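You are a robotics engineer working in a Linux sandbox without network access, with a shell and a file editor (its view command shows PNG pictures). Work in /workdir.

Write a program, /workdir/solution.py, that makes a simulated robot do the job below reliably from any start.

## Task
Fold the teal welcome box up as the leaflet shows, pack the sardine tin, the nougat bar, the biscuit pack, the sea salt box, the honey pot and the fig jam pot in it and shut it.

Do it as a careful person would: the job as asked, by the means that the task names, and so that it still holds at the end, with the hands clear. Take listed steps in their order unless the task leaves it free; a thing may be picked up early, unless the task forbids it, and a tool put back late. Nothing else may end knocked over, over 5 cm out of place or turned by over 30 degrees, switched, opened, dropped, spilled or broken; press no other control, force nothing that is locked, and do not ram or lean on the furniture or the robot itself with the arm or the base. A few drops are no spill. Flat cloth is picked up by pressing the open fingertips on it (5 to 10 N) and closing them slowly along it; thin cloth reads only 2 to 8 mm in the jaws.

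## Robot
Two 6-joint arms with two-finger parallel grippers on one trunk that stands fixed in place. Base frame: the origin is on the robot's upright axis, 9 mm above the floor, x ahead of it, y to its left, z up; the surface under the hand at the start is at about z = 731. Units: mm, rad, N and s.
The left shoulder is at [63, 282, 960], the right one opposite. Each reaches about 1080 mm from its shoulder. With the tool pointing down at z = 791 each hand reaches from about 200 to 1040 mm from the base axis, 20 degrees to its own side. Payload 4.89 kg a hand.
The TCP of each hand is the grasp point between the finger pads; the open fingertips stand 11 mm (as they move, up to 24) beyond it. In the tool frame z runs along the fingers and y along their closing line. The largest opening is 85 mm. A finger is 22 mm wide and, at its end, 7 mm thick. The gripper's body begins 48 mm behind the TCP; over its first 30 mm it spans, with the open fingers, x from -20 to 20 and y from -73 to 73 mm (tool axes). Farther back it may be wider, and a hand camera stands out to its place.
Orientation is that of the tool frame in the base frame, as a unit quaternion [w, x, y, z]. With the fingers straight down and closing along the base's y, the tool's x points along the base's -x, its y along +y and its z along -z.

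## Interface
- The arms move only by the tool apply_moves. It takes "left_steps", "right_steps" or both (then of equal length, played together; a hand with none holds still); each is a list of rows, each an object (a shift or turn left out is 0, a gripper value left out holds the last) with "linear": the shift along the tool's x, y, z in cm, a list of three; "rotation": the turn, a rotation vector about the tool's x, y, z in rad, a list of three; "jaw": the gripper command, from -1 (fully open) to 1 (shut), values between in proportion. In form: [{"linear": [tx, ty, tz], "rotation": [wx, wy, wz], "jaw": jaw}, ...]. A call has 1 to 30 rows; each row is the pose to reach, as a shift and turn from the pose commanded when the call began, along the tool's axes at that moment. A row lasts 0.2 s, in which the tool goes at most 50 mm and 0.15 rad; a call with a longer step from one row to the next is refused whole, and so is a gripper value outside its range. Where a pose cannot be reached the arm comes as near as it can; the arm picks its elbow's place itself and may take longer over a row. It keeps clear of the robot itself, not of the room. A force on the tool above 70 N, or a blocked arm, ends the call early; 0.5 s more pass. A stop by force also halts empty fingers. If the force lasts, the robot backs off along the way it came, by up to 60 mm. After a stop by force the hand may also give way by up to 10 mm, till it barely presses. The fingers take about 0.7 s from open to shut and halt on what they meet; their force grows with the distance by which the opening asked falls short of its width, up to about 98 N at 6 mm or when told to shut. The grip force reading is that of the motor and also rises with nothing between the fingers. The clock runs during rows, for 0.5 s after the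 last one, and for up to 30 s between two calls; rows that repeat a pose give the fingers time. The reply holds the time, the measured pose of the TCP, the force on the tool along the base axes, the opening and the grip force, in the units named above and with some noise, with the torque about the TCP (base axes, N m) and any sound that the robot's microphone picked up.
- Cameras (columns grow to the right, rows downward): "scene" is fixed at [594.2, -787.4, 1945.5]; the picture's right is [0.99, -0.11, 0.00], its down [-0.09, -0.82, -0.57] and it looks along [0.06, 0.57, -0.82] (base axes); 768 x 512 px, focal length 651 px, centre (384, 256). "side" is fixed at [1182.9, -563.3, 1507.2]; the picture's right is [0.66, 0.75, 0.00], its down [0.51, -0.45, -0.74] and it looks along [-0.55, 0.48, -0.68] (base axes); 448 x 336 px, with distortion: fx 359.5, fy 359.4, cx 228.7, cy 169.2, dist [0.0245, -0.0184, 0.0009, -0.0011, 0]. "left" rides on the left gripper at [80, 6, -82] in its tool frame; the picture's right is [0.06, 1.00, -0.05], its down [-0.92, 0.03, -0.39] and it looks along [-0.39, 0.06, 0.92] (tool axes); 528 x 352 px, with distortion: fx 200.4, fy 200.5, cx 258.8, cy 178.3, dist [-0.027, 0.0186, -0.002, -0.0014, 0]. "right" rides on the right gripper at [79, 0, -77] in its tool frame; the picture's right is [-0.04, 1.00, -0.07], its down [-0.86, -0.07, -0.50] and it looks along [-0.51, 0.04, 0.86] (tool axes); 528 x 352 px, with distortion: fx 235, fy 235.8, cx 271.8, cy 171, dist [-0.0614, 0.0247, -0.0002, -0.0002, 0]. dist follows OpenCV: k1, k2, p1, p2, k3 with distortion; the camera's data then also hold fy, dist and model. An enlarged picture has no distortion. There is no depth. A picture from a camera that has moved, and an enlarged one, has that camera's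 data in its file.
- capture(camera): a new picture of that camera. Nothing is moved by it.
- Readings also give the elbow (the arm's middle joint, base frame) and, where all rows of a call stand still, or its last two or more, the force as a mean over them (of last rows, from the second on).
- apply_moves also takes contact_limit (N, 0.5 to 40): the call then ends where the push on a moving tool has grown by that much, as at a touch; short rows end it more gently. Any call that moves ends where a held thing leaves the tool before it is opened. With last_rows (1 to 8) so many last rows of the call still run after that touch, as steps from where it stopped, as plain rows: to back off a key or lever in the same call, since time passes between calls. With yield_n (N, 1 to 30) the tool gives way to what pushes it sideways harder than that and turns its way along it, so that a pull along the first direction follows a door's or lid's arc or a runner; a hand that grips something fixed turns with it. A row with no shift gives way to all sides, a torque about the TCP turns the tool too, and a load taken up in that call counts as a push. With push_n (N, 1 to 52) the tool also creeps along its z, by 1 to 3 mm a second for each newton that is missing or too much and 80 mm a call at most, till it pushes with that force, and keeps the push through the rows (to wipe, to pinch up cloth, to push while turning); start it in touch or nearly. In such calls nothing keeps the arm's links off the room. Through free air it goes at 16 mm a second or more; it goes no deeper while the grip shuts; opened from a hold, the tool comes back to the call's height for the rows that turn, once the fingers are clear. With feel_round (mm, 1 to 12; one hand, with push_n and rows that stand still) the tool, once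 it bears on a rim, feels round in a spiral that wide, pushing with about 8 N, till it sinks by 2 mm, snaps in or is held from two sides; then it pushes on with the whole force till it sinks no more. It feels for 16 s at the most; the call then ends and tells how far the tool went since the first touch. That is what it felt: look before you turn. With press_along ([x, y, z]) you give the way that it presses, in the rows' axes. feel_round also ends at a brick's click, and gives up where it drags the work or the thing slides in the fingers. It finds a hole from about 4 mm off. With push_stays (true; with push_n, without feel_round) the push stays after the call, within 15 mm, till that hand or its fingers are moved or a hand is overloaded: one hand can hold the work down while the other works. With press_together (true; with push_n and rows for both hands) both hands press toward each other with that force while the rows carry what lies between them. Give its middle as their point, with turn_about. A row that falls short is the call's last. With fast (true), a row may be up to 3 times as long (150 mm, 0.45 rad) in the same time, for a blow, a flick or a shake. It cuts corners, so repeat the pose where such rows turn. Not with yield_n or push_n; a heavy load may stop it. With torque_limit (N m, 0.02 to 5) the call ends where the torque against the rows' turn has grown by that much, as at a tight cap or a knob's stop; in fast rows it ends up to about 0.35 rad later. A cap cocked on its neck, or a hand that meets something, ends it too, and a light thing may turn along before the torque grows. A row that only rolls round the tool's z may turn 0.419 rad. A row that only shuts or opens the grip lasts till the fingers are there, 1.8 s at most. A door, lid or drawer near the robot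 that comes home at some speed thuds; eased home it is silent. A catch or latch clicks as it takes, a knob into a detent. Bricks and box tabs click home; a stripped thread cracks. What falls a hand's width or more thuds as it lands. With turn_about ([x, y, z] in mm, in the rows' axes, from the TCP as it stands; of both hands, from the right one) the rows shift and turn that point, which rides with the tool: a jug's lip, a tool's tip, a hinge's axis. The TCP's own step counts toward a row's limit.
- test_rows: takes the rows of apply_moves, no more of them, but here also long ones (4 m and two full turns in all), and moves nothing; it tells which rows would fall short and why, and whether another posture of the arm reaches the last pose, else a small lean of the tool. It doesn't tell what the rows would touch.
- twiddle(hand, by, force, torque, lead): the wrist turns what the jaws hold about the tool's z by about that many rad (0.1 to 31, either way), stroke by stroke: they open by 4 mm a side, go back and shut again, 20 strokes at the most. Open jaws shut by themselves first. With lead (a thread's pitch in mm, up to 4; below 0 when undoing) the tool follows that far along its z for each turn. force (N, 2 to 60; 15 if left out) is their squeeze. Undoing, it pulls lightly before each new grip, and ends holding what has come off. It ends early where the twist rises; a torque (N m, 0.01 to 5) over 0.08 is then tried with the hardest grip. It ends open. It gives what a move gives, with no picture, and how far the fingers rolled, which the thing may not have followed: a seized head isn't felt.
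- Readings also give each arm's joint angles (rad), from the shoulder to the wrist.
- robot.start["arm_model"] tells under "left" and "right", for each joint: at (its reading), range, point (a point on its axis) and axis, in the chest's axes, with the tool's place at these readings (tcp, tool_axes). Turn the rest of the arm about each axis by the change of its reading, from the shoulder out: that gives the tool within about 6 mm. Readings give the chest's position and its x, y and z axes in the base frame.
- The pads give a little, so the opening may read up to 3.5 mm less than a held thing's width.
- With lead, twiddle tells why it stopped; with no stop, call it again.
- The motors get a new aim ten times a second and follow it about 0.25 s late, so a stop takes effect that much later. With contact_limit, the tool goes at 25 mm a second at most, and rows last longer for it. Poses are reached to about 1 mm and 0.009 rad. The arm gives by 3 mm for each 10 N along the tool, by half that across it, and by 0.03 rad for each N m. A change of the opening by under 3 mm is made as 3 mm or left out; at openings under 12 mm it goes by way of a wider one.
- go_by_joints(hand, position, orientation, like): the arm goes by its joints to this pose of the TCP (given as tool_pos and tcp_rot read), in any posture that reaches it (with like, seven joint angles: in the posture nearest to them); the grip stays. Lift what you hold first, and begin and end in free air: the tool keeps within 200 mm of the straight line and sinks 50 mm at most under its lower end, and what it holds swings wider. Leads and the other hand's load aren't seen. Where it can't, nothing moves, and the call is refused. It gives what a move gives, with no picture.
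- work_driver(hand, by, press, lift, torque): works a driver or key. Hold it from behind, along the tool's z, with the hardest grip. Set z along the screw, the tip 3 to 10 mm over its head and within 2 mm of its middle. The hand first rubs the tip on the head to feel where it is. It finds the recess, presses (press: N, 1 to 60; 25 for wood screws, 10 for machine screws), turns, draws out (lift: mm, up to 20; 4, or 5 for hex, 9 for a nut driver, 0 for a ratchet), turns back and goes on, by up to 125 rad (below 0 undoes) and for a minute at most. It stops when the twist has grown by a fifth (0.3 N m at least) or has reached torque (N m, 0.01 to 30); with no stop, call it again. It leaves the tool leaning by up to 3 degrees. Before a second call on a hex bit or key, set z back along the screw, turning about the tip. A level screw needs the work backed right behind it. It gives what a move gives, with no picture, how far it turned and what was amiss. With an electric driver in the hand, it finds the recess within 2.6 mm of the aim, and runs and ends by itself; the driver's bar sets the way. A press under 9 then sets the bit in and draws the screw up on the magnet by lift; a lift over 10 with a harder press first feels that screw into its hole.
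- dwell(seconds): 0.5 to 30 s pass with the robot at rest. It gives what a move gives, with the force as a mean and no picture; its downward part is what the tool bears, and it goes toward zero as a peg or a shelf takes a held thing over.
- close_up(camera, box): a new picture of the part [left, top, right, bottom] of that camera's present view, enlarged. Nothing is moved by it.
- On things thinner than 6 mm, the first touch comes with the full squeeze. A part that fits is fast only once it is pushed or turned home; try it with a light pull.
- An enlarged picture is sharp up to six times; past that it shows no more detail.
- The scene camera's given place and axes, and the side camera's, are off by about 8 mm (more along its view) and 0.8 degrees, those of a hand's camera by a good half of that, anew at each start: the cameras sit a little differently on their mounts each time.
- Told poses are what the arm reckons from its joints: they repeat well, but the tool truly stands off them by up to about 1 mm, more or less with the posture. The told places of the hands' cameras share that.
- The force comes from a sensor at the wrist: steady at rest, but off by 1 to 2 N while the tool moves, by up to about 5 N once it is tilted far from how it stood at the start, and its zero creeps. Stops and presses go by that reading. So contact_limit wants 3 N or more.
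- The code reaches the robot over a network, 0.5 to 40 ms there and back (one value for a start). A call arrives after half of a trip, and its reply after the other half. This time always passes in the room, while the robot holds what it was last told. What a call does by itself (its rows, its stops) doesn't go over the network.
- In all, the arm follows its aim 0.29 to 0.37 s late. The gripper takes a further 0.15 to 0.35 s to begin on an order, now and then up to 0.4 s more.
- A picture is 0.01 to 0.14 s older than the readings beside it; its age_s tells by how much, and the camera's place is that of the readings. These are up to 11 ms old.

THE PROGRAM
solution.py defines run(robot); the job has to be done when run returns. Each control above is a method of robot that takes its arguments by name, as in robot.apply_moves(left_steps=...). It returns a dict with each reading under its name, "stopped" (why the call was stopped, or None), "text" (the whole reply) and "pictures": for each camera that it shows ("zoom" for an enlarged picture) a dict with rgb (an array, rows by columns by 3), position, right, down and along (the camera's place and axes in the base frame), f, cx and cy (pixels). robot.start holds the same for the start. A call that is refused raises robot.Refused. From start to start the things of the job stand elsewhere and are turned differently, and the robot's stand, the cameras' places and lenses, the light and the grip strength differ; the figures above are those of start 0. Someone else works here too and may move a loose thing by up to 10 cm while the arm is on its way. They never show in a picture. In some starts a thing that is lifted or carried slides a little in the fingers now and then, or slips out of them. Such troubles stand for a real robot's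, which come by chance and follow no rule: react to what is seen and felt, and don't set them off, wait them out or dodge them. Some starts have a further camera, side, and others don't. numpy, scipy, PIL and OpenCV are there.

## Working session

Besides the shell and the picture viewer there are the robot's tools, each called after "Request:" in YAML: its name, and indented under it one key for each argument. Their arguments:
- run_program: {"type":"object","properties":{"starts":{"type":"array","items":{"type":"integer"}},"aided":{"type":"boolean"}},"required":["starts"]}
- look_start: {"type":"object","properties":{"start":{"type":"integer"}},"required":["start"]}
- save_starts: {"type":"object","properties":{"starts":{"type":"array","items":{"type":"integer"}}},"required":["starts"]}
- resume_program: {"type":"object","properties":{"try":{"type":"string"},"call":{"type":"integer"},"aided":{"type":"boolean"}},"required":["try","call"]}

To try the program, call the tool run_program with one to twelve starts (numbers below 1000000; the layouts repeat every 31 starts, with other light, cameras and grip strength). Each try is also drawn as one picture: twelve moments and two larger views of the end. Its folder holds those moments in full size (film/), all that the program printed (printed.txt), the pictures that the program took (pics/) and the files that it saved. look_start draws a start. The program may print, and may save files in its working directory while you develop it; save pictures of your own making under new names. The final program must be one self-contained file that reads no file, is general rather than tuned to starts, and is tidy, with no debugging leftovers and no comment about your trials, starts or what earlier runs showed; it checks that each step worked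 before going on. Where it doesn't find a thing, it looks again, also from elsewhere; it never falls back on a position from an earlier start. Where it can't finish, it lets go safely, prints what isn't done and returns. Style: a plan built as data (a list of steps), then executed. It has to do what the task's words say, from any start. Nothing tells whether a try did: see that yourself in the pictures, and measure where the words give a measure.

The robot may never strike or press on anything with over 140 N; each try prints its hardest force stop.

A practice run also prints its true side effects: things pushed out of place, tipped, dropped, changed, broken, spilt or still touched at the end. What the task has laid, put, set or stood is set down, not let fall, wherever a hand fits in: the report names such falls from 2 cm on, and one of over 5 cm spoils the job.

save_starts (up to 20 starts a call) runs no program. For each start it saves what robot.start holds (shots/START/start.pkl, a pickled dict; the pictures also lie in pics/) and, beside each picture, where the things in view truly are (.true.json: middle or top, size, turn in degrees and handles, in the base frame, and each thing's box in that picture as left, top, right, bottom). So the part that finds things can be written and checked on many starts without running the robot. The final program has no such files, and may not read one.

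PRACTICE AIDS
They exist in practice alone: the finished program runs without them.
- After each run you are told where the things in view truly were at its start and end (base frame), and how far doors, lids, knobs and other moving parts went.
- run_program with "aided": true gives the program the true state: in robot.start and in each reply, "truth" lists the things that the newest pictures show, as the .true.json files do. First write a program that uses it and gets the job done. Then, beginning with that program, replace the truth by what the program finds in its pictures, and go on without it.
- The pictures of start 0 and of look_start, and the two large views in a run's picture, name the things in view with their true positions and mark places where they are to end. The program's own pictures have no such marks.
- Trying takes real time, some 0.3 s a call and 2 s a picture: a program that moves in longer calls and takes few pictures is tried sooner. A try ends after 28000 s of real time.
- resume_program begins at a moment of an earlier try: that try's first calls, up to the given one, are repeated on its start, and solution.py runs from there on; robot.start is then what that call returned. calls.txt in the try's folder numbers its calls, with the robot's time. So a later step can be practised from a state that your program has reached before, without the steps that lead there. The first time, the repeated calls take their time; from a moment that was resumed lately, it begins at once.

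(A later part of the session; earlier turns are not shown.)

```bash
cd /workdir && cat src/p1_core.py src/p2_box.py
```

```text
"""Fold the teal welcome box, pack six things in it and shut it.

Most poses are given in the box frame: its origin lies on the table under the middle of the box's
floor, x points to the robot, y to the lid (the robot's right) and z up. Units: mm, degrees, N.
A pose is (fingertip, rotation matrix, opening); an opening of None leaves the jaws as they are.
"""
from dataclasses import dataclass, replace
from functools import cache
from itertools import product

import cv2
import numpy as np
from scipy.optimize import least_squares
from scipy.spatial.transform import Rotation

X, Y, Z = np.eye(3)
HANDS = ("left", "right")
OTHER = {"left": "right", "right": "left"}
SIDE = {"left": -1, "right": 1}


class Trouble(Exception):
    """A step did not work."""


class Dropped(Trouble):
    """The carried thing left the fingers."""


# ---------------------------------------------------------------------------------- geometry

def vec(*values):
    return np.array(values, float)


def unit(v):
    return v / np.maximum(np.linalg.norm(v, axis=-1, keepdims=True), 1e-9)


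def raised(points, height):
    return np.concatenate([points, np.full((*points.shape[:-1], 1), float(height))], -1)


def ramp(value, zero, one):
    return np.clip((value - zero) / (one - zero), 0, 1)


def cos_sin(angle):
    return np.cos(np.radians(angle)), np.sin(np.radians(angle))


def heading(v):
    return np.degrees(np.arctan2(v[1], v[0]))


def wrap(angle, period=360):
    return (angle + period / 2) % period - period / 2


def turn(axis, angle):
    return cv2.Rodrigues(np.radians(angle) * axis)[0]


def upright(angle):
    """The direction in the y-z plane that lies this far above +y."""
    return vec(0, *cos_sin(angle))


def tool(spin=0.0, lean_x=0.0, lean_y=0.0):
    """Fingers down, the camera turned from +x by spin, the wrist leaning toward +x and +y."""
    return turn(vec(-lean_y, lean_x, 0), 1) @ turn(Z, spin) @ np.diag([1.0, -1.0, -1.0])


def spin_and_lean(rot):
    """The inverse of tool()."""
    up = -rot[:, 2]
    lean = np.degrees(np.arccos(np.clip(up[2], -1, 1))) * up[:2] / max(np.hypot(*up[:2]), 1e-9)
    return vec(heading(turn(vec(lean[1], -lean[0], 0), 1) @ rot[:, 0]), *lean)


@dataclass
class Frame:
    """An upright frame, given in the robot's base frame."""
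    origin: np.ndarray
    yaw: float

    @property
    def rot(self):
        c, s = cos_sin(self.yaw)
        return np.array([[c, -s, 0], [s, c, 0], [0, 0, 1]])

    def to_base(self, points):
        return self.origin + np.asarray(points, float) @ self.rot.T

    def from_base(self, points):
        return (points - self.origin) @ self.rot

    def moved(self, x, y, yaw=0.0, z=0.0):
        return Frame(self.to_base((x, y, z)), self.yaw + yaw)


def rectangle(x0, x1, y0, y1):
    return np.array([(x0, y0), (x1, y0), (x1, y1), (x0, y1)], float)


def edge_normals(outline):
    normals = unit((np.roll(outline, -1, 0) - outline)[:, ::-1] * (1, -1))
    return normals * np.sign(normals[0] @ (outline[0] - outline.mean(0)))


def rim_points(outline, spacing):
    """Points along a convex outline, with their outward normals."""
    points, normals = [], []
    for start, end, normal in zip(outline, np.roll(outline, -1, 0), edge_normals(outline)):
        count = max(1, int(np.linalg.norm(end - start) / spacing))
        points.extend(start + (end - start) * (np.arange(count)[:, None] + 0.5) / count)
        normals.extend([normal] * count)
    return np.array(points), np.array(normals)


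def outside(points, outline):
    """About how far points lie outside a convex outline; below zero they lie inside."""
    normals = edge_normals(outline)
    return (points[..., :2] @ normals.T - np.sum(normals * outline, 1)).max(-1)


def prism(outline, low, high, rot, shift):
    """A convex solid as the normals and offsets of its faces; the two flat faces come first."""
    sides = edge_normals(outline)
    normals = np.vstack([Z, -Z, raised(sides, 0)]) @ rot.T
    return normals, vec(high, -low, *np.sum(sides * outline, 1)) + normals @ shift


def cast(origin, rays, solids):
    """How far each ray goes till it meets a solid, and whether it meets one of the flat faces."""
    depth, flat = np.full(len(rays), np.inf), np.zeros(len(rays), bool)
    for normals, offsets in solids:
        slope = rays @ normals.T + 1e-12
        reach = (offsets - normals @ origin) / slope
        entries = np.where(slope < 0, reach, -np.inf)
        entry = entries.max(1)
        met = (0 < entry) & (entry < np.minimum(depth, np.where(slope > 0, reach, np.inf).min(1)))
        depth[met], flat[met] = entry[met], entries[met].argmax(1) < 2
    return depth, flat


# ---------------------------------------------------------------------------------- the robot

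PAD = 11.0  # half the width of a finger
SHUT_TIP = np.array([(x, side * y, z) for x in (-PAD, PAD) for side in (-1, 1)
                     for y, z in ((7, 0), (12.5, -6))])
WRIST, WRIST_OFFSET, WRIST_LINK, ARM_SPAN = 242.0, 133.6, 100.0, 806.0


def tip_length(gap):
    """How far the fingertips stand beyond the TCP at this opening."""
    return np.sqrt(57.15 ** 2 - (gap / 2 - 5.2) ** 2) - 32.9


def hand_parts(gap):
    """The hand as outlines in the tool's y and z, measured from the fingertips, each with its extent in x."""
    half, body = gap / 2, -78 - tip_length(gap)
    finger = [(PAD, [(half, 0), (half + 7, 0), (half + 12.5, -6), (half + 12.5, -30), (half, -38)]),
              (14, [(half + 12.5, -30), (half + 31, -47), (half + 34, -58), (half + 2, -58), (half + 2, -38)]),
              (19.5, [(half * 0.8, -56), (half + 33, -56), (62 + half / 6, body + 12), (37, body - 15), (5, body)])]
    parts = [(np.array(outline) * (side, 1), -x, x) for x, outline in finger for side in (-1, 1)]
    return parts + [(rectangle(-40, 40, body - 160, body), -56, 40), (rectangle(-45, 45, body - 38, body - 4), 40, 97)]


@cache
def hand_points(gap):
    return np.array([(x, y, z) for outline, low, high in hand_parts(gap) for x in np.linspace(low, high, 5)
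                     for y, z in (*outline, *rim_points(outline, 3)[0])])


def against(point, normal, rot):
    """The pose in which the shut fingers just touch a face at this point."""
    corners = SHUT_TIP @ rot.T
    height = corners @ normal
    weight = np.exp((height.min() - height) / 1.5)
    touching = weight @ corners / weight.sum()
    return point - touching - normal * (height.min() - touching @ normal), rot, 0


class Arms:
    """Moves the hands along lists of poses in the box frame."""

    def __init__(self, robot):
        self.robot = robot
        self.state = robot.start
        self.frame = Frame(vec(760, 0, 740), 180.0)
        chest, axes = vec(*self.state["chest position"]), np.array(self.state["chest axes"])
        self.shoulder = {hand: chest + robot.start["arm_model"][hand]["point"][0] @ axes for hand in HANDS}
        self.aim = {hand: self.tcp(hand) for hand in HANDS}
        self.gap = {hand: min(self.width(hand), 85.0) for hand in HANDS}
        self.pressing = set()
        self.clicks = 0

    def tcp(self, hand):
        w, x, y, z = self.state[hand + "_tcp_rot"]
        return vec(*self.state[hand + "_tool_pos"]), Rotation.from_quat([x, y, z, w]).as_matrix()

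    def pose(self, hand):
        """The measured fingertip and rotation."""
        tcp, rot = self.tcp(hand)
        return self.frame.from_base(tcp + tip_length(self.gap[hand]) * rot[:, 2]), self.frame.rot.T @ rot

    def width(self, hand):
        return self.state[hand + "_width"]

    def force(self, hand):
        return vec(*self.state[hand + "_wrist_force"]) @ self.frame.rot

    def solids(self):
        """Both hands in the base frame, a little enlarged and without their cameras."""
        solids = []
        for hand in HANDS:
            tcp, rot = self.tcp(hand)
            gap = np.clip(self.width(hand), 0, 85)
            solids += [prism(outline + 4 * unit(outline - outline.mean(0)), low - 3, high + 3, rot[:, [1, 2, 0]],
                             tcp + tip_length(gap) * rot[:, 2]) for outline, low, high in hand_parts(gap)[:-1]]
        return solids

    def posture(self, hand, tcp, rot):
        """The arm's heading, its stretch and its last joint's angle at a pose in the base frame."""
        wrist = tcp - WRIST * rot[:, 2] - self.shoulder[hand]
        offset = SIDE[hand] * WRIST_OFFSET
        ahead = np.sqrt(max(wrist[:2] @ wrist[:2] - offset ** 2, 1.0))
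        pan = heading(wrist) - heading((ahead, offset))
        across = vec(*cos_sin(pan + 90), 0)
        link = np.cross(rot[:, 2], across)
        link /= np.linalg.norm(link)
        stretch = np.linalg.norm(wrist - offset * across - WRIST_LINK * link)
        return pan, stretch, heading(-link @ rot)

    def lack(self, hand, pose, frame=None):
        """How much too far away a pose is; below zero it can be reached."""
        frame = frame or self.frame
        rot = frame.rot @ pose[1]
        tcp = frame.to_base(pose[0]) - tip_length(pose[2] or 0) * rot[:, 2]
        _, stretch, roll = self.posture(hand, tcp, rot)
        return stretch - ARM_SPAN if abs(roll) < 168 else np.inf

    def least_lean(self, hand, path_of):
        """The least lean toward the robot at which the hand reaches all of path_of(lean)."""
        for lean in range(0, 31, 3):
            if all(self.lack(hand, pose) < 0 for pose in path_of(lean)):
                return lean
        raise Trouble(f"the {hand} hand cannot reach its work")

    def within_reach(self, hand, pose):
        """The pose, with the wrist leaning toward the shoulder as far as is needed to reach it."""
        tip, rot, gap = pose
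        axis = unit(np.cross(Z, self.frame.from_base(self.shoulder[hand]) - tip))
        for lean in range(0, 60, 2):
            if self.lack(hand, (tip, turn(axis, lean) @ rot, self.gap[hand] if gap is None else gap)) < 0:
                return tip, turn(axis, lean) @ rot, gap
        return pose

    def _rows(self, paths, step):
        """Cut equally long lists of poses into rows (tcp, rotation, opening) in the base frame."""
        def numbers(hand, tip, rot, gap):
            pan, _, roll = self.posture(hand, tip - tip_length(gap) * rot[:, 2], rot)
            spin, *lean = spin_and_lean(rot)
            wound = pan + 180 + roll
            return vec(*tip, wound + wrap(spin - wound), *lean, gap)

        now = {}
        for hand in paths:
            tcp, rot = self.aim[hand]
            now[hand] = numbers(hand, tcp + tip_length(self.gap[hand]) * rot[:, 2], rot, self.gap[hand])
        rows = {hand: [] for hand in paths}
        for poses in zip(*paths.values()):
            goal, count = {}, 1
            for hand, (tip, rot, gap) in zip(paths, poses):
                self.gap[hand] = self.gap[hand] if gap is None else float(np.clip(gap, 0, 85))
                goal[hand] = numbers(hand, self.frame.to_base(tip), self.frame.rot @ rot, self.gap[hand])
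                change = goal[hand] - now[hand]
                spin, lean = np.radians([abs(change[3]), np.hypot(*change[4:6])])
                angle = np.sqrt(spin ** 2 + lean ** 2 + spin * lean)
                length = np.linalg.norm(change[:3]) + 24 * angle + 0.15 * abs(change[6])
                count = max(count, int(np.ceil(max(length / step, angle / 0.14))))
            for hand, pose in zip(paths, poses):
                for q in np.linspace(now[hand], goal[hand], count + 1)[1:]:
                    rot = tool(*q[3:6])
                    rows[hand].append((q[:3] - tip_length(q[6]) * rot[:, 2], rot,
                                       None if pose[2] is None else self.gap[hand]))
            now = goal
        return rows

    def _step(self, hand, row):
        tcp, rot = self.aim[hand]
        step = {"linear": (rot.T @ (row[0] - tcp) / 10).tolist(),
                "rotation": Rotation.from_matrix(rot.T @ row[1]).as_rotvec().tolist()}
        return step if row[2] is None else {**step, "jaw": 1 - 2 * row[2] / 85}

    def move_together(self, paths, step=45.0, wait=0, carrying=False, **options):
        rows = {hand: path + path[-1:] * wait for hand, path in self._rows(paths, step).items()}
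        while any(rows.values()):
            steps = {hand + "_steps": [self._step(hand, row) for row in rows[hand][:30]] for hand in rows}
            self.state = self.robot.apply_moves(**steps, **options)
            stopped, text = self.state["stopped"], self.state["text"]
            self.clicks += sum(line.count("click") for line in text.splitlines() if line.startswith("heard"))
            short = "out of reach" in text or "passed its limit" in text
            for hand in rows:
                lost_aim = stopped or short or "push_n" in options
                self.aim[hand] = self.tcp(hand) if lost_aim else rows[hand][:30][-1][:2]
            done = 30
            if stopped and "held thing" in stopped:
                if carrying:
                    raise Dropped("it slipped out of the fingers")
                # Card that lay against both fingers counts as held: go on from that row.
                done = int(stopped.split()[3].rstrip(":")) - 1
            elif stopped and "contact_limit" in options:
                return
            elif stopped or short:
                raise Trouble(stopped or "a pose was out of reach")
            rows = {hand: path[min(done, len(path) - bool(stopped)):] for hand, path in rows.items()}

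    def move(self, hand, *poses, **options):
        self.move_together({hand: poses}, **options)

    def settle(self, hand):
        """In free air: count further moves from where the hand really is."""
        self.aim[hand] = self.tcp(hand)

    def route(self, hand, pose, height):
        """Straight up to the height, across, and straight down to the pose."""
        tip, rot = self.pose(hand)
        return [self.within_reach(hand, (vec(*tip[:2], max(tip[2], height)), rot, None)),
                self.within_reach(hand, (vec(*pose[0][:2], max(pose[0][2], height)), *pose[1:])), pose]

    def travel(self, hand, pose, height=95.0, **options):
        self.move(hand, *self.route(hand, pose, height), wait=1, **options)
        self.settle(hand)

    def hover(self, hand, tip, rot, gap=None, height=95.0):
        """Travel to a place where the hand's lean does not matter."""
        self.travel(hand, self.within_reach(hand, (vec(*tip), rot, gap)), height)

    def rest_pose(self, hand):
        """Out of the other hand's way, with a view of the hand's own half of the table."""
        place = self.frame.from_base(vec(600, -SIDE[hand] * 400, self.frame.origin[2] + 350))
        return place, self.frame.rot.T @ tool(180, -12), 0

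    def rest(self, *hands, height=180.0):
        self.move_together({hand: self.route(hand, self.rest_pose(hand), height) for hand in hands}, wait=1)
        for hand in hands:
            self.settle(hand)

    def lower(self, hand, pose, limit, **options):
        """Go down gently till something is met; returns how far above the pose that was."""
< truncated lines 353-360 >
...     free = self.force(hand)
        for depth in (-3, -7, -11):
            self.move(hand, against(vec(*place, depth), Z, rot), step=4)
            if (self.force(hand) - free)[2] > 5:
                return free
        raise Trouble("the card is not felt where it was seen")

    def press(self, hand, place, rot, force):
        """Hold the card down, with no sideways push, until the hand is moved again."""
        free, shift = self.touch(hand, place, rot), np.zeros(3)
        self.settle(hand)
        self.pressing.add(hand)
        for _ in range(3):
            self.move(hand, (self.pose(hand)[0] + shift, rot, None), wait=4,
                      push_n=force, push_stays=True, press_along=(-Z @ rot).tolist())
            felt = self.force(hand) - free
            if np.hypot(*felt[:2]) < 3 and felt[2] > 0.8 * force:
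                break
            shift = vec(*felt[:2], 0) / 3.5

    def lift_off(self, hand):
        if hand in self.pressing:
            self.pressing.remove(hand)
            self.settle(hand)
            tip, rot = self.pose(hand)
            self.move(hand, (tip + 100 * Z, rot, None), step=25, wait=1)
            self.settle(hand)


# ---------------------------------------------------------------------------------- the box

HALF_X, HALF_Y, LID_HALF = 96.5, 86.5, 92.0
WALL, LID, FLAP, CARD = 49.1, 163.0, 40.2, 3.0
SIDE_EDGE, FRONT_EDGE, FLAP_EDGE, EAR_HINGE = 145.6, -189.3, 338.8, 83.3


def blank_panels():
    """Each panel's parent, the way it extends from its crease, and its outline, beginning on the crease."""
    def mirrored(*corners):
        return np.array([*corners, *((-x, y) for x, y in corners[::-1])])

    panels = {"floor": (None, Y, mirrored((HALF_X, -HALF_Y), (HALF_X, HALF_Y))),
              "front wall": ("floor", -Y, mirrored((98, -HALF_Y), (98, -135.7))),
              "wall top": ("front wall", -Y, mirrored((93.5, -135.7), (93.5, -142.5))),
              "inner wall": ("wall top", -Y, mirrored((93.5, -142.5), (90.5, FRONT_EDGE))),
              "back wall": ("floor", Y, mirrored((HALF_X, HALF_Y), (HALF_X, 135.6))),
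              "lid": ("back wall", Y, mirrored((LID_HALF, 135.6), (LID_HALF, 298.6))),
              "flap": ("lid", Y, mirrored((86.5, 298.6), (75.5, FLAP_EDGE)))}
    for name, sign in (("far", -1), ("near", 1)):
        def outline(*corners):
            return np.array(corners) * (sign, 1)

        side = name + " side"
        panels[side] = "floor", sign * X, outline((HALF_X, -EAR_HINGE), (SIDE_EDGE, -EAR_HINGE),
                                                  (SIDE_EDGE, EAR_HINGE), (HALF_X, EAR_HINGE))
        for ear, end, tip in ((" front ear", -1, 142), (" back ear", 1, 139)):
            panels[name + ear] = side, end * Y, (1, end) * outline(
                (100, EAR_HINGE), (144, EAR_HINGE), (144, tip - 19), (134, tip), (100, tip))
        panels[name + " wing"] = "lid", sign * X, outline(
            (LID_HALF, 140), (106, 147), (120, 163), (132, 187), (132, 274), (LID_HALF, 291))
    return panels


PANELS = blank_panels()
LOCKED = ("far side", "near side", "far front ear", "near front ear", "front wall", "wall top", "inner wall")


def panel_poses(frame, angles):
    """For each panel, the rotation and shift that take the flat blank's points into the base frame."""
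    poses = {None: (frame.rot, frame.origin)}
    for name, (parent, way, outline) in PANELS.items():
        rot, shift = poses[parent]
        crease, fold = vec(*outline[0], CARD / 2), turn(np.cross(way, Z), angles[name])
        poses[name] = rot @ fold, shift + rot @ (crease - fold @ crease)
    del poses[None]
    return poses


def panel_solids(frame, angles):
    return {name: prism(PANELS[name][2], 0, CARD, *pose) for name, pose in panel_poses(frame, angles).items()}


def lid_slope(angles):
    """The angle at which the open lid's end is seen from the back wall's crease."""
    return angles["back wall"] + 0.8 * angles["lid"]


def hanging_on(panel):
    """The panel and all that turn with it."""
    return [panel] + [name for child in PANELS if PANELS[child][0] == panel for name in hanging_on(child)]


# ---------------------------------------------------------------------------------- seeing the box

def sample(image, pixels):
    """The image's values at these pixels; NaN outside it."""
    flat = pixels.reshape(-1, 2).astype(np.float32)
    grid = np.resize(flat, (len(flat) // 1024 + 1, 1024, 2))
    values = cv2.remap(image, grid, None, cv2.INTER_LINEAR, borderValue=(np.nan,) * 4)
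    return values.reshape(-1, *image.shape[2:])[:len(flat)].reshape(*pixels.shape[:-1], *image.shape[2:])


class View:
    """One picture, with its camera's place and the hands that may hide parts of it."""

    def __init__(self, camera, picture, hands, error):
        self.camera, self.hands = camera, hands
        self.rgb = picture["rgb"].astype(np.float32)
        self.told = vec(*picture["position"]), np.column_stack([picture[key] for key in ("right", "down", "along")])
        self.focal = vec(picture["f"], picture.get("fy", picture["f"]))
        self.centre = vec(picture["cx"], picture["cy"]) - 0.5
        self.dist = vec(*picture.get("dist", np.zeros(5)))
        self.correct(error)
        red, green, blue = cv2.split(cv2.GaussianBlur(self.rgb, (0, 0), 0.6))
        self.cool = (green + blue) / 2 - red
        self.teal = ramp(self.cool / (red + green + blue + 15), 0.03, 0.14) * ramp(
            abs(green - blue) / (green + blue + 15), 0.21, 0.14)
        self.colours = {}

    def correct(self, error):
        place, axes = self.told
        self.place, self.axes = place + axes @ error[:3], axes @ turn(error[3:], 1)

    def project(self, points):
        x, y, depth = np.moveaxis((points - self.place) @ self.axes, -1, 0)
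        x, y = x / np.maximum(depth, 1), y / np.maximum(depth, 1)
        k1, k2, p1, p2, k3 = self.dist
        r2 = np.minimum(x * x + y * y, 2.8)
        scale = 1 + r2 * (k1 + r2 * (k2 + r2 * k3)) + 2 * np.clip(p1 * y + p2 * x, -0.01, 0.01)
        return self.centre + self.focal * np.stack([x * scale + p2 * r2, y * scale + p1 * r2], -1)

    def rays(self, pixels):
        plain = cv2.undistortPoints(((pixels - self.centre) / self.focal).reshape(-1, 1, 2), np.eye(3), self.dist)
        return raised(plain[:, 0], 1) @ self.axes.T

    def hidden(self, points):
        """Which points lie behind a hand."""
        depth = cast(self.place, points.reshape(-1, 3) - self.place, self.hands)[0]
        return depth.reshape(points.shape[:-1]) < 1


def find_edges(view, frame, angles, reach):
    """Match the box's expected outline with the edges of teal in the picture, up to `reach` pixels away.

    Returns {panel: (flat points, pixels found, outward normals)} and the number of points tried.
    """
    solids = list(panel_solids(frame, angles).values())
    steps = np.arange(-reach - 2, reach + 2.1, 0.5)
    matches, tried = {}, 0
    for name, (rot, shift) in panel_poses(frame, angles).items():
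        flat, outward = rim_points(PANELS[name][2], 6)
        flat = raised(flat, CARD * ((view.place - shift) @ rot[:, 2] > 0))
        points = flat @ rot.T + shift
        pixels = view.project(points)
        along = view.project(points + np.cross(Z, raised(outward, 0)) @ rot.T) - pixels
        normals = unit(along[:, ::-1] * (1, -1))
        normals *= np.sign(np.sum(normals * (view.project(points + raised(outward, 0) @ rot.T) - pixels), 1))[:, None]
        profile = pixels[:, None] + steps[:, None] * normals[:, None]
        cool, teal = sample(view.cool, profile), sample(view.teal, profile)
        usable = np.isfinite(cool).all(1) & ~view.hidden(points)
        for offset in (-4, -1.5, 1.5, 4):
            usable &= cast(view.place, view.rays(pixels + offset * normals), solids)[1] == (offset < 0)
        fall = np.nan_to_num(cool[:, 3:-5] - cool[:, 5:-3])
        fits = (teal[:, :-8] > 0.6) & (teal[:, 8:] < 0.4)
        best = np.argmax(fall * fits * (1 - 0.4 * abs(steps[4:-4]) / reach), 1)
        weight = np.maximum(fall, 0) ** 2 * (abs(np.arange(fall.shape[1]) - best[:, None]) <= 3) + 1e-9
        found = pixels + normals * (weight @ steps[4:-4] / weight.sum(1))[:, None]
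        keep = usable & fits[np.arange(len(best)), best]
        matches[name] = flat[keep], found[keep], normals[keep]
        tried += usable.sum()
    return matches, tried


class Eyes:
    """Keeps the box frame and the panels' angles in line with the pictures."""

    def __init__(self, arms, angles):
        self.arms, self.angles = arms, angles
        self.errors = {camera: np.zeros(6) for camera in (*HANDS, "scene")}

    def look(self, camera):
        picture = self.arms.robot.capture(camera=camera)["pictures"][camera]
        return View(camera, picture, self.arms.solids(), self.errors[camera])

    def search(self, views, span, span_yaw):
        """Shift the box to where the most of it falls on teal, from coarse to fine."""
        poses = panel_poses(Frame(np.zeros(3), 0), self.angles)
        points = []
        for name, (rot, shift) in poses.items():
            flat, outward = rim_points(PANELS[name][2], 35)
            points.extend(raised(flat - 4 * outward, CARD) @ rot.T + shift)
        while span > 8:
            frame = self.arms.frame
            shifts = raised(np.array(list(product(np.linspace(-span, span, 17), repeat=2))), 0)
            yaws = frame.yaw + np.linspace(-span_yaw, span_yaw, 11)
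            placed = np.array([Frame(frame.origin, yaw).to_base(points) + shifts[:, None] for yaw in yaws])
            teal = np.max([np.nan_to_num(sample(view.teal, view.project(placed))) for view in views], 0).mean(-1)
            i, j = np.unravel_index(teal.argmax(), teal.shape)
            self.arms.frame = Frame(frame.origin + shifts[j], yaws[i])
            span, span_yaw = span / 4, span_yaw / 3

    def fit(self, views, height_doubt=0.0, cameras=(), reaches=(12, 6, 3)):
        """Fit the box's outline to the views, along with the errors of the given cameras' mounts.

        Returns for each view the share of the visible outline that was found where it belongs.
        """
        frame, angles, errors = self.arms.frame, dict(self.angles), dict(self.errors)
        loose = [name for name, angle in angles.items() if angle not in (0, 90)]
        doubt = vec(30, 30, 8, height_doubt, *[5] * len(loose), *[4, 4, 7, 0.6, 0.6, 0.6] * len(cameras))

        def adopt(scaled):
            change = scaled * doubt
            self.arms.frame = frame.moved(*change[:4])
            self.angles.update({name: angles[name] + step for name, step in zip(loose, change[4:])})
            for camera, step in zip(cameras, change[4 + len(loose):].reshape(-1, 6)):
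                self.errors[camera] = errors[camera] + step
            for view in views:
                view.correct(self.errors[view.camera])

        def misses(scaled):
            adopt(scaled)
            poses = panel_poses(self.arms.frame, self.angles)
            parts = []
            for view, match in zip(views, matches):
                points = np.vstack([flat @ poses[name][0].T + poses[name][1] for name, (flat, _, _) in match.items()])
                _, found, normals = map(np.vstack, zip(*match.values()))
                parts.append(np.sum((view.project(points) - found) * normals, 1))
            return parts

        scaled = np.zeros(len(doubt))
        for reach in reaches:
            matches, tried = zip(*(find_edges(view, self.arms.frame, self.angles, reach) for view in views))
            scaled = least_squares(lambda scaled: np.concatenate([*misses(scaled), 0.7 * scaled]), scaled,
                                   loss="cauchy", f_scale=reach / 4, max_nfev=15).x
            good = [np.sum(abs(part) < 1.3) for part in misses(scaled)]
        return good / np.maximum(tried, 25)

    def track_box(self, hand):
        """Find the box again from where the hand is; if it has moved far, search for it."""
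        frame, angles = self.arms.frame, dict(self.angles)
        views = [self.look(hand)]
        if self.fit(views)[0] > 0.6:
            return
        self.arms.frame = frame
        self.angles.update(angles)
        views += [self.look("scene"), self.look(OTHER[hand])]
        self.search(views, 120, 30)
        if self.fit(views, reaches=(16, 10, 6, 3)).max() < 0.6:
            self.arms.frame = frame
            self.angles.update(angles)
            raise Trouble("the box is not seen clearly")

    def agreement(self, view, panel, choices):
        """How well the picture agrees with each choice of angles for a panel and those that hang on it."""
        frame, moving = self.arms.frame, hanging_on(panel)
        region = np.zeros(view.teal.shape, np.uint8)
        for choice in choices:
            poses = panel_poses(frame, {**self.angles, **choice})
            for name in moving:
                corners = view.project(raised(PANELS[name][2], CARD / 2) @ poses[name][0].T + poses[name][1])
                cv2.fillConvexPoly(region, np.clip(corners, -2000, 2000).astype(np.int32), 1)
        pixels = np.argwhere(cv2.dilate(region, np.ones((7, 7))))[:, ::-1]
        pixels = pixels[np.random.default_rng(0).permutation(len(pixels))[:9000]]
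        rays, seen = view.rays(pixels), view.teal[pixels[:, 1], pixels[:, 0]] - 0.6
        others = [solid for name, solid in panel_solids(frame, self.angles).items() if name not in moving]
        depth, teal = cast(view.place, rays, others)
        hands = cast(view.place, rays, view.hands)[0]
        scores = []
        for choice in choices:
            solids = panel_solids(frame, {**self.angles, **choice})
            own_depth, own_teal = cast(view.place, rays, [solids[name] for name in moving])
            scores.append(seen @ (np.where(own_depth < depth, own_teal, teal) & np.isinf(hands)))
        return np.array(scores)

    def choose(self, view, panel, ranges):
        """Adopt the mix of angles from these ranges that agrees best with the picture."""
        choices = [dict(zip(ranges, angles)) for angles in product(*ranges.values())]
        self.angles.update(choices[self.agreement(view, panel, choices).argmax()])

    def measure_angle(self, hand, panel):
        self.choose(self.look(hand), panel, {panel: np.arange(0.5, 125, 1.5)})
        return self.angles[panel]

    def measure_front(self, hand):
        self.choose(self.look(hand), "front wall", {"front wall": range(1, 95, 7), "wall top": range(1, 50, 15)})
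        return self.angles["front wall"]

    def measure_lid(self, hand):
        self.choose(self.look(hand), "back wall", {"back wall": range(1, 50, 3), "lid": range(-3, 50, 4)})
        return lid_slope(self.angles)

    def lid_is_shut(self, hand):
        view = self.look(hand)
        self.angles.update(dict.fromkeys(hanging_on("back wall"), 90.0))
        self.choose(view, "lid", {"lid": np.arange(60, 99, 1.0), "flap": (90, 40)})
        return self.angles["lid"] > 87 and self.angles["flap"] == 90
```

```bash
cd /workdir && cat src/p6_fold.py src/p7_plan.py
```

```text
# ---------------------------------------------------------------------------------- folding

PRY_GAP = 26.0
GIVE = 0.36  # mm that a hand gives way for each newton across it
FLOOR_HOLD = ((0, -50), tool(-90, 0, -14))


def pry_poses(hand):
    """Where the fingers stand, upright, to lift the far side, the front and the lid off the table."""
    return {"far side": (vec(-SIDE_EDGE - 18, SIDE[hand] * 45, 0), tool(), PRY_GAP),
            "front": (vec(0, FRONT_EDGE - 18, 0), tool(-90), PRY_GAP),
            "lid": (vec(0, FLAP_EDGE + 18, 0), tool(-90), PRY_GAP)}


def pry(arms, hand, edge, inward, lean, rot, lift, push):
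    """Get the fingers under a flat panel: one drags its edge up, the other takes it over lower down.

    The wrist leans along `lean` meanwhile. Returns the edge's point as it was felt.
    """
    half = PRY_GAP / 2 + 7
    sense = -lean @ np.cross(Z, inward)
    first, second = (PAD * inward - half * lean) @ rot, (PAD * inward + half * lean) @ rot
    roll = np.degrees(np.arcsin(lift / (2 * half)))
    level = turn(Z, -4 * sense) @ rot
    raised = turn(inward, roll * sense) @ level
    swapped = turn(inward, roll * sense) @ turn(Z, 4 * sense) @ rot

    def corner_at(point, pose_rot=level, corner=first):
        return point - pose_rot @ corner, pose_rot, PRY_GAP

    start = edge - half * lean
    arms.travel(hand, corner_at(start - 7 * inward + 8 * Z))
    arms.move(hand, corner_at(start - 7 * inward - Z), corner_at(start + 3 * inward - Z), step=4)
    felt = arms.pose(hand)[0] + level @ first
    pressed = felt + inward * push * GIVE
    beside = pressed + 2 * half * cos_sin(roll)[0] * lean
    arms.move(hand, corner_at(pressed - 0.3 * Z),
              corner_at(pressed + (lift + 0.5) * Z + 0.7 * inward, raised),
              corner_at(beside + Z + 0.7 * inward, swapped, second), step=2.2)
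    return felt + half * lean


def stand_by(arms, hand):
    """Hover beside the box on the hand's own side, with the box in view."""
    arms.lift_off(hand)
    arms.hover(hand, (-30, SIDE[hand] * 170, 150), tool(0, 10), PRY_GAP)


def hold_down(job, hand, place, rot, force):
    """Hold the box down with one hand, while the other one's camera sees where it lies."""
    job.arms.hover(hand, (*place, 70), rot, 0)
    job.eyes.track_box(OTHER[hand])
    job.arms.press(hand, place, rot, force)
    job.eyes.track_box(OTHER[hand])


def hold_floor(job, hand):
    """Hold the floor down, the wrist leaning out of the other hand's way."""
    if hand not in job.arms.pressing:
        stand_by(job.arms, OTHER[hand])
        place = vec(0, SIDE[hand] * 58, 20)
        lean = job.arms.least_lean(hand, lambda lean: [(place, tool(0, lean, SIDE[hand] * 25), 0)])
        hold_down(job, hand, place[:2], tool(0, lean, SIDE[hand] * 25), 50)


def draw_closer(job):
    """Take the standing near side between the fingers and slide the box to its place of work."""
    arms = job.arms
    for _ in range(3):
        goal = Frame(arms.frame.from_base(job.work_place.origin), job.work_place.yaw - arms.frame.yaw)
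        if np.linalg.norm(goal.origin) + 3 * abs(goal.yaw) < 6:
            return
        tip, rot = vec(HALF_X + 1, -10, 28), tool(-90)
        arms.lift_off("right")
        arms.rest("right")
        arms.travel("left", (tip, rot, 30))
        arms.move("left", (tip, rot, 0), wait=4)
        tip, rot = goal.to_base(tip), goal.rot @ rot
        arms.move("left", (tip, rot, None), step=5, wait=1)
        arms.move("left", (tip, rot, 30), wait=3)
        arms.move("left", (tip + 60 * Z, rot, None))
        arms.frame = job.work_place
        arms.hover("left", (-20, -80, 150), tool(0, 10), PRY_GAP)
        job.eyes.track_box("left")
    raise Trouble("the box does not follow the hand")


def angle_from_above(job, hand, panel, point):
    """Hover with the camera over the point and measure the panel's angle."""
    job.arms.hover(hand, point + (-35, 0, 55), tool(), height=80)
    return job.eyes.measure_angle(hand, panel)


def fold_side(job, panel, sign):
    """Lift a side wall and bend it well past upright, so that it stays up when it springs back."""
    arms, rot = job.arms, tool()
    hand = "left" if sign > 0 else min(HANDS, key=lambda hand: max(arms.lack(hand, pry_poses(hand)["far side"]), -15))
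    hold_floor(job, OTHER[hand])
    y, hinge, depth, bend = SIDE[hand] * 45, HALF_X, 9.0, 156

    def on_face(angle, radius, gap=None, deeper=0.0):
        c, s = cos_sin(angle)
        return vec(sign * (hinge + PAD + radius * c + 1.5 * s), y, 1.5 + radius * s - 1.5 * c - deeper), rot, gap

    def under_edge(angle):
        c, s = cos_sin(angle)
        return vec(sign * (hinge + PAD + 46.5 * c + 1.5 * s), y, 49.5 * s - 7), rot, None

    for push in (12, 15, 18, 20):
        if job.angles[panel] < 15:
            edge = pry(arms, hand, vec(sign * SIDE_EDGE, y, 0), -sign * X, SIDE[hand] * Y, rot, 7, push)
            hinge = sign * edge[0] - WALL
        else:
            arms.travel(hand, (vec(sign * (SIDE_EDGE + 16), y, 4), rot, PRY_GAP), 75)
        arms.move(hand, *map(under_edge, (12, 20, 30, 40, 50, 60)), on_face(75, 40), on_face(90, 37))
        arms.move(hand, on_face(95, 39, 0))
        for _ in range(6):
            arms.move(hand, *(on_face(angle, 40) for angle in (112, 125, 140)), on_face(bend, 40, None, depth), step=15)
            lag = arms.pose(hand)[0][2] - on_face(bend, 40)[0][2]
            if lag < 2 - depth:
                break
            depth = min(14.0, depth + 0.7 * (lag - 2.7))
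        arms.move(hand, *(on_face(angle, 37) for angle in (120, 100, 80, 65)))
        if angle_from_above(job, hand, panel, vec(sign * HALF_X, y, 50)) > 83:
            job.angles.update(dict.fromkeys(hanging_on(panel)[1:], -31.0))  # the floor has bent the ears back
            return
        bend += 3 * (job.angles[panel] > 15)
    raise Trouble(f"the {panel} does not stay up")


def fold_ear(job, panel, sign, hand):
    """Swing an ear of a standing side wall inward, far enough to stay across the box."""
    arms, end, bend = job.arms, SIDE[hand], 176 if hand == "left" else 172
    hinge = vec(sign * HALF_X, end * EAR_HINGE, 0)
    if hand == "left":
        hold_floor(job, "right")
    else:
        hold_tray(job)

    def on_face(angle, lean):
        # High up and drawing toward the crease, the fingers keep the ear's corner out of the floor's slot.
        c, s = cos_sin(angle)
        normal = vec(sign * c, end * s, 0)
        radius, height = np.interp(angle, (-55, 30, 110), (38, 46, 37)), np.interp(angle, (110, 145), (32, 22))
        return against(hinge + vec(-sign * s * radius, end * c * radius, height) + 1.5 * normal, normal, tool(0, lean))

    lean = arms.least_lean(hand, lambda lean: [lifted(on_face(-55, lean), 46, 0)])
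    for _ in range(3):
        start = max(job.angles[panel] - 35, -55) if job.angles[panel] > 20 else -55
        arms.travel(hand, on_face(start, lean), 75)
        angles = [*np.arange(start + 15, bend, 15), *[bend, 145, 120, 145] * 4, *np.linspace(bend, 60, 6)]
        arms.move(hand, *(on_face(angle, lean) for angle in angles), step=25)
        if angle_from_above(job, hand, panel, vec(sign * 70, end * 100, 50)) > 82:
            return
        bend += 4
    raise Trouble(f"the {panel} does not stay in")


def square_side(arms, sign):
    """Push a side wall upright; where it sags, its ear stands too high for the wall to roll over it."""
    def beside(out, lean, z=50):
        return vec(sign * (HALF_X + out), -40, z) + tool(0, lean) @ vec(sign * PAD, 0, 12), tool(0, lean), 0

    lean = arms.least_lean("left", lambda lean: [beside(22, lean, 85)])
    arms.travel("left", beside(22, lean), 75)
    arms.move("left", *(beside(out, lean) for out in (0.5, 0.5, 0.5, 10)), step=4)


def raise_front(job):
    """Lift the front panel, bend its top over first and then raise the wall."""
    arms, rot = job.arms, tool(-90)
    hold_floor(job, "right")

    def circle(angle, radius=78, y=0.0, z=1.5):
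        return y - radius * cos_sin(angle)[0], z + radius * cos_sin(angle)[1]

    way = [(-100 * cos_sin(angle)[0], 103 * cos_sin(angle)[1] - 12) for angle in (12, 20, 28)]
    way += [circle(angle, 53, -46, 2 - (angle - 40) / 12) for angle in (50, 65, 76)]
    way += [*map(circle, (52, 62, 72, 82, 90, 100, 110, 117)), (41, 60), (43, 50), (43, 50), (43, 50), (41, 60)]
    way += [*map(circle, (117, 100, 85)), (-30, 78), (-75, 72), (-85, 110)]
    for sign in (1, -1):
        square_side(arms, sign)
    for push in (12, 15, 18):
        edge = pry(arms, "left", vec(0, FRONT_EDGE, 0), Y, X, rot, 12, push)
        arms.frame = arms.frame.moved(0, np.clip(edge[1] - FRONT_EDGE, -2, 2))
        arms.move("left", *((vec(0, y - HALF_Y - PAD, z), rot, None) for y, z in way))
        arms.hover("left", (0, -175, 110), tool(0, 0, -30), 47)
        if job.eyes.measure_front("left") > 20:
            return
        job.eyes.track_box("left")
    raise Trouble("the front wall does not come up")


def roll_front(job):
    """Roll the inner wall over the ears, pinch it and push it down till its tabs click into the floor."""
    arms = job.arms
    hold_floor(job, "right")

    def inner_tip(y, z, lean, gap):
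        return vec(0, y - HALF_Y, z) - gap / 2 * upright(lean), tool(0, 0, -lean), gap

    def folding(angle, lean):
        c, s = cos_sin(angle)
        y = 6.8 + 33 * c + s
        return inner_tip(y, 50.7 - 33 * s - 1.5 * c, lean, (y + 2.5) / cos_sin(lean)[0])

    arms.travel("left", inner_tip(-92, 50, 30, 14), 100)
    arms.move("left", inner_tip(-62, 50, 30, 14), inner_tip(-48, 63, 30, 47), step=10, wait=1)
    over = ((-30, 74), (-10, 78), (10, 75), (26, 66), (35, 57), (39, 49))
    arms.move("left", *(inner_tip(y, z, 30, 47) for y, z in over), step=7)
    for angle, lean in ((15, 24), (30, 18), (45, 12), (55, 6)):
        arms.move("left", folding(angle, lean), step=3, wait=1)
    # With the pad on the wall's lower edge, friction lifts the tabs over the floor; they drop in once the pinch eases.
    for y, z in ((31, 15), (38, 4.5), (30, 4.5), (24, 4.5), (20, 4.5), (16, 4.5), (12, 4.5), (7, 4.5)):
        arms.move("left", inner_tip(y, z, 0, y + 1.5), step=3, wait=2)
    arms.move("left", lifted(inner_tip(4.5, 5, 0, 9.5), 0), step=3)
    arms.move("left", *(inner_tip(y, z, 0, 14) for y, z in ((5.5, 5), (5.5, 5), (5, 16), (7, 8), (4, 7), (7, 6), (10, 9))), step=2)
    arms.move("left", inner_tip(10, 90, 0, 14), step=20)
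    if arms.clicks < 2:
        raise Trouble("the inner wall's tabs did not click home")
    job.angles.update(dict.fromkeys(LOCKED, 90.0))


def hold_tray(job):
    """Hold the tray down with the left hand, just behind the front wall."""
    if "left" not in job.arms.pressing:
        stand_by(job.arms, "right")
        hold_down(job, "left", *FLOOR_HOLD, 50)


def raise_back(job):
    """Lift the lid by its end and swing it up, which bends the back wall upright."""
    arms, rot = job.arms, tool(-90)
    corner = vec(0, -PAD, 14) @ rot
    hold_tray(job)

    def at_edge(angle, lean, radius):
        leaning = turn(X, -lean) @ rot
        return HALF_Y * Y + radius * upright(angle) - leaning @ corner, leaning, None

    arc = [(20, 35), (30, 30), (45, 20), (60, 10), (75, 5)]
    for push in (8, 11, 14):
        length = pry(arms, "right", vec(0, FLAP_EDGE, 0), -Y, X, rot, 14, push)[1] - HALF_Y
        way = [(8, 0), (9, 35), *arc, (90, 0), (90, 0), (90, 0), *arc[::-1]]
        arms.move("right", *(at_edge(angle, lean, length - 2.8) for angle, lean in way),
                  at_edge(18, 35, length + 30), step=25)
        arms.hover("right", (0, 330, 230), tool(0, 0, 25), 85, 200)
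        if job.eyes.measure_lid("right") > 11:
            return
    raise Trouble("the back wall does not come up")


HELD_WALL = 58.0  # the back wall's angle while the lid is held upright
LID_FOOT = vec(0, HALF_Y, 1.5) + WALL * upright(HELD_WALL)


def wing_tool(sign, lean):
    """The left hand reaches over the lid's top, turned so that the hands' cameras keep apart."""
    return turn(X, 45) @ tool(15 * sign, lean)


def wing_lean(arms):
    return arms.least_lean("left", lambda lean: [(LID_FOOT + (-135, 38, 167), wing_tool(-1, lean), 0),
                                                 (LID_FOOT + (-137, -70, 162), wing_tool(-1, lean), 0)])


def take_lid(job):
    """Scoop the leaning lid up, grip it across the flap's crease and swing the back wall upright with it."""
    arms = job.arms
    hold_tray(job)
    rot = tool(0, wing_lean(arms))
    slope = lid_slope(job.angles)
    low = min(slope - 8, 14)

    def lower_tip(angle, tilt, depth, gap=85):
        lean = 90 - angle + tilt
        point = vec(0, HALF_Y, 1.5) + (FLAP_EDGE - HALF_Y - depth) * upright(angle)
        return point - max(gap / 2 - 1.5, 0) * upright(-lean), turn(X, -lean) @ rot, gap

    way = [(slope + 15, -30, -12), (low + 10, -30, -12), (low, -30, -12), (low, -25, 15), (24, -15, 15), (36, -5, 15),
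           (40, 0, 35, 70), (40, 0, 65, 36)]
    arms.travel("right", lower_tip(*way[0]), 200)
    arms.move("right", *(lower_tip(*point) for point in way), step=30)
    arms.move("right", lower_tip(40, 0, 65, 12), lower_tip(40, 0, 65, 0), step=4, wait=4)
    if not 1.5 < arms.width("right") < 6:
        arms.move("right", lower_tip(40, 0, 60, 36), lower_tip(40, 0, -30), step=15)
        raise Trouble("the lid is not between the fingers")
    # A light pull keeps the lid's own crease straight; where it slackens tells how deep the grip is.
    way = [(50, 0, 54), (60, 0, 50), (70, 0, 48), (80, 0, 47), *[(70, 0, 47), (88, 3, 47), (88, 3, 47)] * 3]
    arms.move("right", *(lower_tip(*point, 0) for point in way), step=20)
    for depth in range(49, 66, 3):
        arms.move("right", lower_tip(86, 0, depth, 0))
        if arms.force("right")[2] > -5:
            break
    arms.move("right", (LID_FOOT + (arms.pose("right")[0][2] - 1 - WALL) * Z, rot, 0), step=10, wait=1)
    job.angles.update({"back wall": HELD_WALL, "lid": 90 - HELD_WALL})
    arms.lift_off("left")


def fold_wing(job, panel, sign):
    """Hook a wing forward by its top edge, then bend it almost flat onto the lid."""
    arms, bend = job.arms, 172
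    rot = wing_tool(sign, wing_lean(arms))

    def beside(out, y, z):
        return LID_FOOT + (sign * (LID_HALF + out), y, z), rot, 0

    def on_face(angle):
        c, s = cos_sin(angle)
        normal = vec(sign * s, c, 0)
        return against(beside(30 * c, -30 * s, 106)[0] + 1.5 * normal, normal, rot)

    for _ in range(3):
        arms.travel("left", beside(45, -70, 162), 190)
        if job.angles[panel] < 55:
            arms.move("left", beside(40, 35, 166))
            arms.move("left", beside(40, 35, 133), beside(42, 5, 131), beside(34, -20, 122), beside(22, -28, 110), step=8)
        else:
            arms.move("left", on_face(50))
        angles = [*np.linspace(90, bend, 6), *[140, 115, 140, bend] * 3, *np.linspace(bend, 65, 6)]
        arms.move("left", *map(on_face, angles), beside(35, -70, 152), step=15)
        arms.hover("left", *beside(-55 * sign, -107, 152))
        if job.eyes.measure_angle("left", panel) > 86:
            return
        bend += 3
    raise Trouble(f"the {panel} does not stay in")


def fold_flap(job):
    """Take the flap alone and turn it over while the lid is laid back; it is left springy."""
    arms = job.arms
    rot = tool(0, wing_lean(arms))
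    hold_down(job, "left", *FLOOR_HOLD, 20)
    grip = arms.pose("right")[0]
    higher = vec(*grip[:2], LID_FOOT[2] + LID + 14)
    crease = higher[1:] - (HALF_Y, 15.5)
    arms.move("right", (grip - 3 * Y, rot, 12), wait=3)
    arms.move("right", (higher - 3 * Y, rot, 12), (higher, rot, 0), step=20, wait=4)

    def holding(lid, flap, gap=None, out=14):
        along = lid + flap + 5
        radius = np.interp(lid, (40, heading(crease)), (211, np.linalg.norm(crease)))
        return vec(grip[0], HALF_Y, 1.5) + radius * upright(lid) + out * upright(along), turn(X, along - 90) @ rot, gap

    way = (70, 20), (60, 32), (50, 45), (42, 58), (35, 70), (27, 85), (20, 100), (17, 115)
    arms.move("right", *(holding(*point) for point in way), step=15)
    held = 1.5 < arms.width("right") < 6
    arms.move("right", holding(20, 100), holding(25, 80), holding(30, 58), step=15)
    arms.move("right", holding(30, 58, 50), wait=3)
    arms.move("right", holding(30, 58, 50, 70))
    arms.hover("right", (20, 250, 230), tool(0, 15), 85, 200)
    job.angles["flap"] = 58.0
    job.eyes.measure_lid("right")
    if not held or job.eyes.measure_angle("right", "flap") < 35:
        raise Trouble("the flap is not folded")
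    arms.lift_off("left")


def shut_lid(job):
    """The right hand swings the lid down while the left tucks the flap in and then presses it flush."""
    arms, facing = job.arms, tool(-90, 0, -6)

    def on_lid(wall, lid, radius, lean=45):
        normal = upright(wall + lid - 90)
        point = vec(0, HALF_Y, 1.5) + WALL * upright(wall) + radius * upright(wall + lid) + 1.5 * normal
        return against(point, normal, tool(0, 0, lean))

    def face_at(y, z):
        return vec(0, y, z) + PAD * facing[:, 0], facing, 0

    def on_flap(flap):
        tip = vec(0, HALF_Y, 1.5 + WALL) + LID * upright(158) + FLAP * upright(158 + flap) + 1.5 * upright(68 + flap)
        return face_at(tip[1], tip[2] - 7)

    for _ in range(3):
        arms.rest("right")
        arms.hover("left", (-30, -90, 170), tool(0, 10), 0, 170)
        job.eyes.track_box("left")
        arms.travel("left", face_at(-125, 85), 120)
        low = min(lid_slope(job.angles) - 8, 18)
        arms.travel("right", on_lid(low, 3, 215, 40), 200)
        arms.move("right", on_lid(low, 3, 150, 60), step=20)
        way = (35, 6, 150, 55), (55, 10, 150), (75, 14, 150), (86, 22, 150), (89, 35, 140), (89, 45, 120), (89, 55, 100), (89, 70, 80)
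        arms.move("right", *(on_lid(*point) for point in way), step=15)
        arms.move("left", *map(on_flap, (50, 60, 70, 80, 90, 100)), face_at(-73, 62), step=5)
        arms.move_together({"right": [on_lid(89, 76, 80), on_lid(89, 80, 80), on_lid(89, 85, 80)],
                            "left": [face_at(-73, 56), face_at(-74, 56), face_at(-76, 56)]}, step=2.5)
        arms.move("left", face_at(-95, 57), step=8)
        arms.travel("left", (vec(0, -55, 100), tool(-90), 0), 105)
        free = arms.force("left")
        for z in (74, 66, 58, 52.5):
            arms.move("left", (vec(0, -55, z), tool(-90), 0), step=6)
            if (arms.force("left") - free)[2] > 6:
                break
        arms.move("right", (arms.pose("right")[0] + (0, 90, 70), tool(0, 0, 30), 0), step=25)
        arms.rest("right")
        if seen_shut(job):
            return
    raise Trouble("the lid does not stay shut")


def seen_shut(job):
    job.arms.hover("left", (60, -110, 150), tool(-45, 15, -15), 85, 150)
    return job.eyes.lid_is_shut("left")


def push_back(job):
    """Slide the shut box away from the table's edge if it had to be folded close to it."""
    arms, rot = job.arms, tool(0, 15)
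    for _ in range(3):
        if room_to_edge(job, arms.frame) > 15:
            return
        way = next((way for way in range(10, 60, 5) if room_to_edge(job, arms.frame.moved(-way, 0)) > 25), 60)
        tip = against(vec(HALF_X + CARD / 2, 0, 16), X, rot)[0]
        arms.travel("left", (tip + 12 * X, rot, 70))
        arms.move("left", (tip - way * X, rot, None), step=5, wait=1)
        arms.move("left", (tip + (12 - way) * X, rot, None))
        arms.frame = arms.frame.moved(-way, 0)
        arms.hover("left", (-20, -80, 170), tool(0, 10), 85)
        job.eyes.track_box("left")
        if not seen_shut(job):
            raise Trouble("the lid has come open")
    raise Trouble("the box still stands at the table's edge")


# ---------------------------------------------------------------------------------- the plan

# What to do, how often to try it, the function that does it, and its arguments.
PLAN = [
    ("find the flat box", 3, find_blank),
    ("find the table and the things on it", 1, map_table),
    ("make room to work", 3, make_room),
    ("fold the near side up", 2, fold_side, "near side", 1),
    ("draw the box within reach", 2, draw_closer),
    ("fold the far side up", 2, fold_side, "far side", -1),
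    ("turn the far front ear in", 2, fold_ear, "far front ear", -1, "left"),
    ("turn the near front ear in", 2, fold_ear, "near front ear", 1, "left"),
    ("raise the front wall", 2, raise_front),
    ("roll the inner wall over the ears", 3, roll_front),
    ("turn the far back ear in", 2, fold_ear, "far back ear", -1, "right"),
    ("turn the near back ear in", 2, fold_ear, "near back ear", 1, "right"),
    ("raise the back wall", 2, raise_back),
    ("take the lid up", 2, take_lid),
    ("fold the far wing in", 2, fold_wing, "far wing", -1),
    ("fold the near wing in", 2, fold_wing, "near wing", 1),
    ("fold the flap", 1, fold_flap),
    *((f"pack the {name}", 4, pack, name) for name in THINGS),
    ("shut the lid", 1, shut_lid),
    ("leave the box clear of the table's edge", 1, push_back),
]


def attempt(job, tries, action, arguments):
    for tries_left in reversed(range(tries)):
        try:
            return action(job, *arguments)
        except Trouble as trouble:
            if not tries_left:
                raise
            print(f"Trying again: {trouble}.")
            for hand in HANDS:
                job.arms.lift_off(hand)


def let_go(job):
    """Open the jaws, take the hands off the work and move them clear."""
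    arms = job.arms
    for hand in HANDS:
        arms.lift_off(hand)
        arms.settle(hand)
        if arms.width(hand) > arms.gap[hand] + 1:
            arms.move(hand, (*arms.pose(hand), arms.width(hand) + 15), wait=4)
    arms.rest(*HANDS, height=270)


def run(robot):
    job = Job(robot)
    for number, (_, tries, action, *arguments) in enumerate(PLAN):
        try:
            attempt(job, tries, action, arguments)
        except (Trouble, robot.Refused) as trouble:
            print(f"Stopped: {trouble}. Not done: {'; '.join(step[0] for step in PLAN[number:])}.")
            break
    else:
        print("The box is folded, packed and shut.")
    let_go(job)
```

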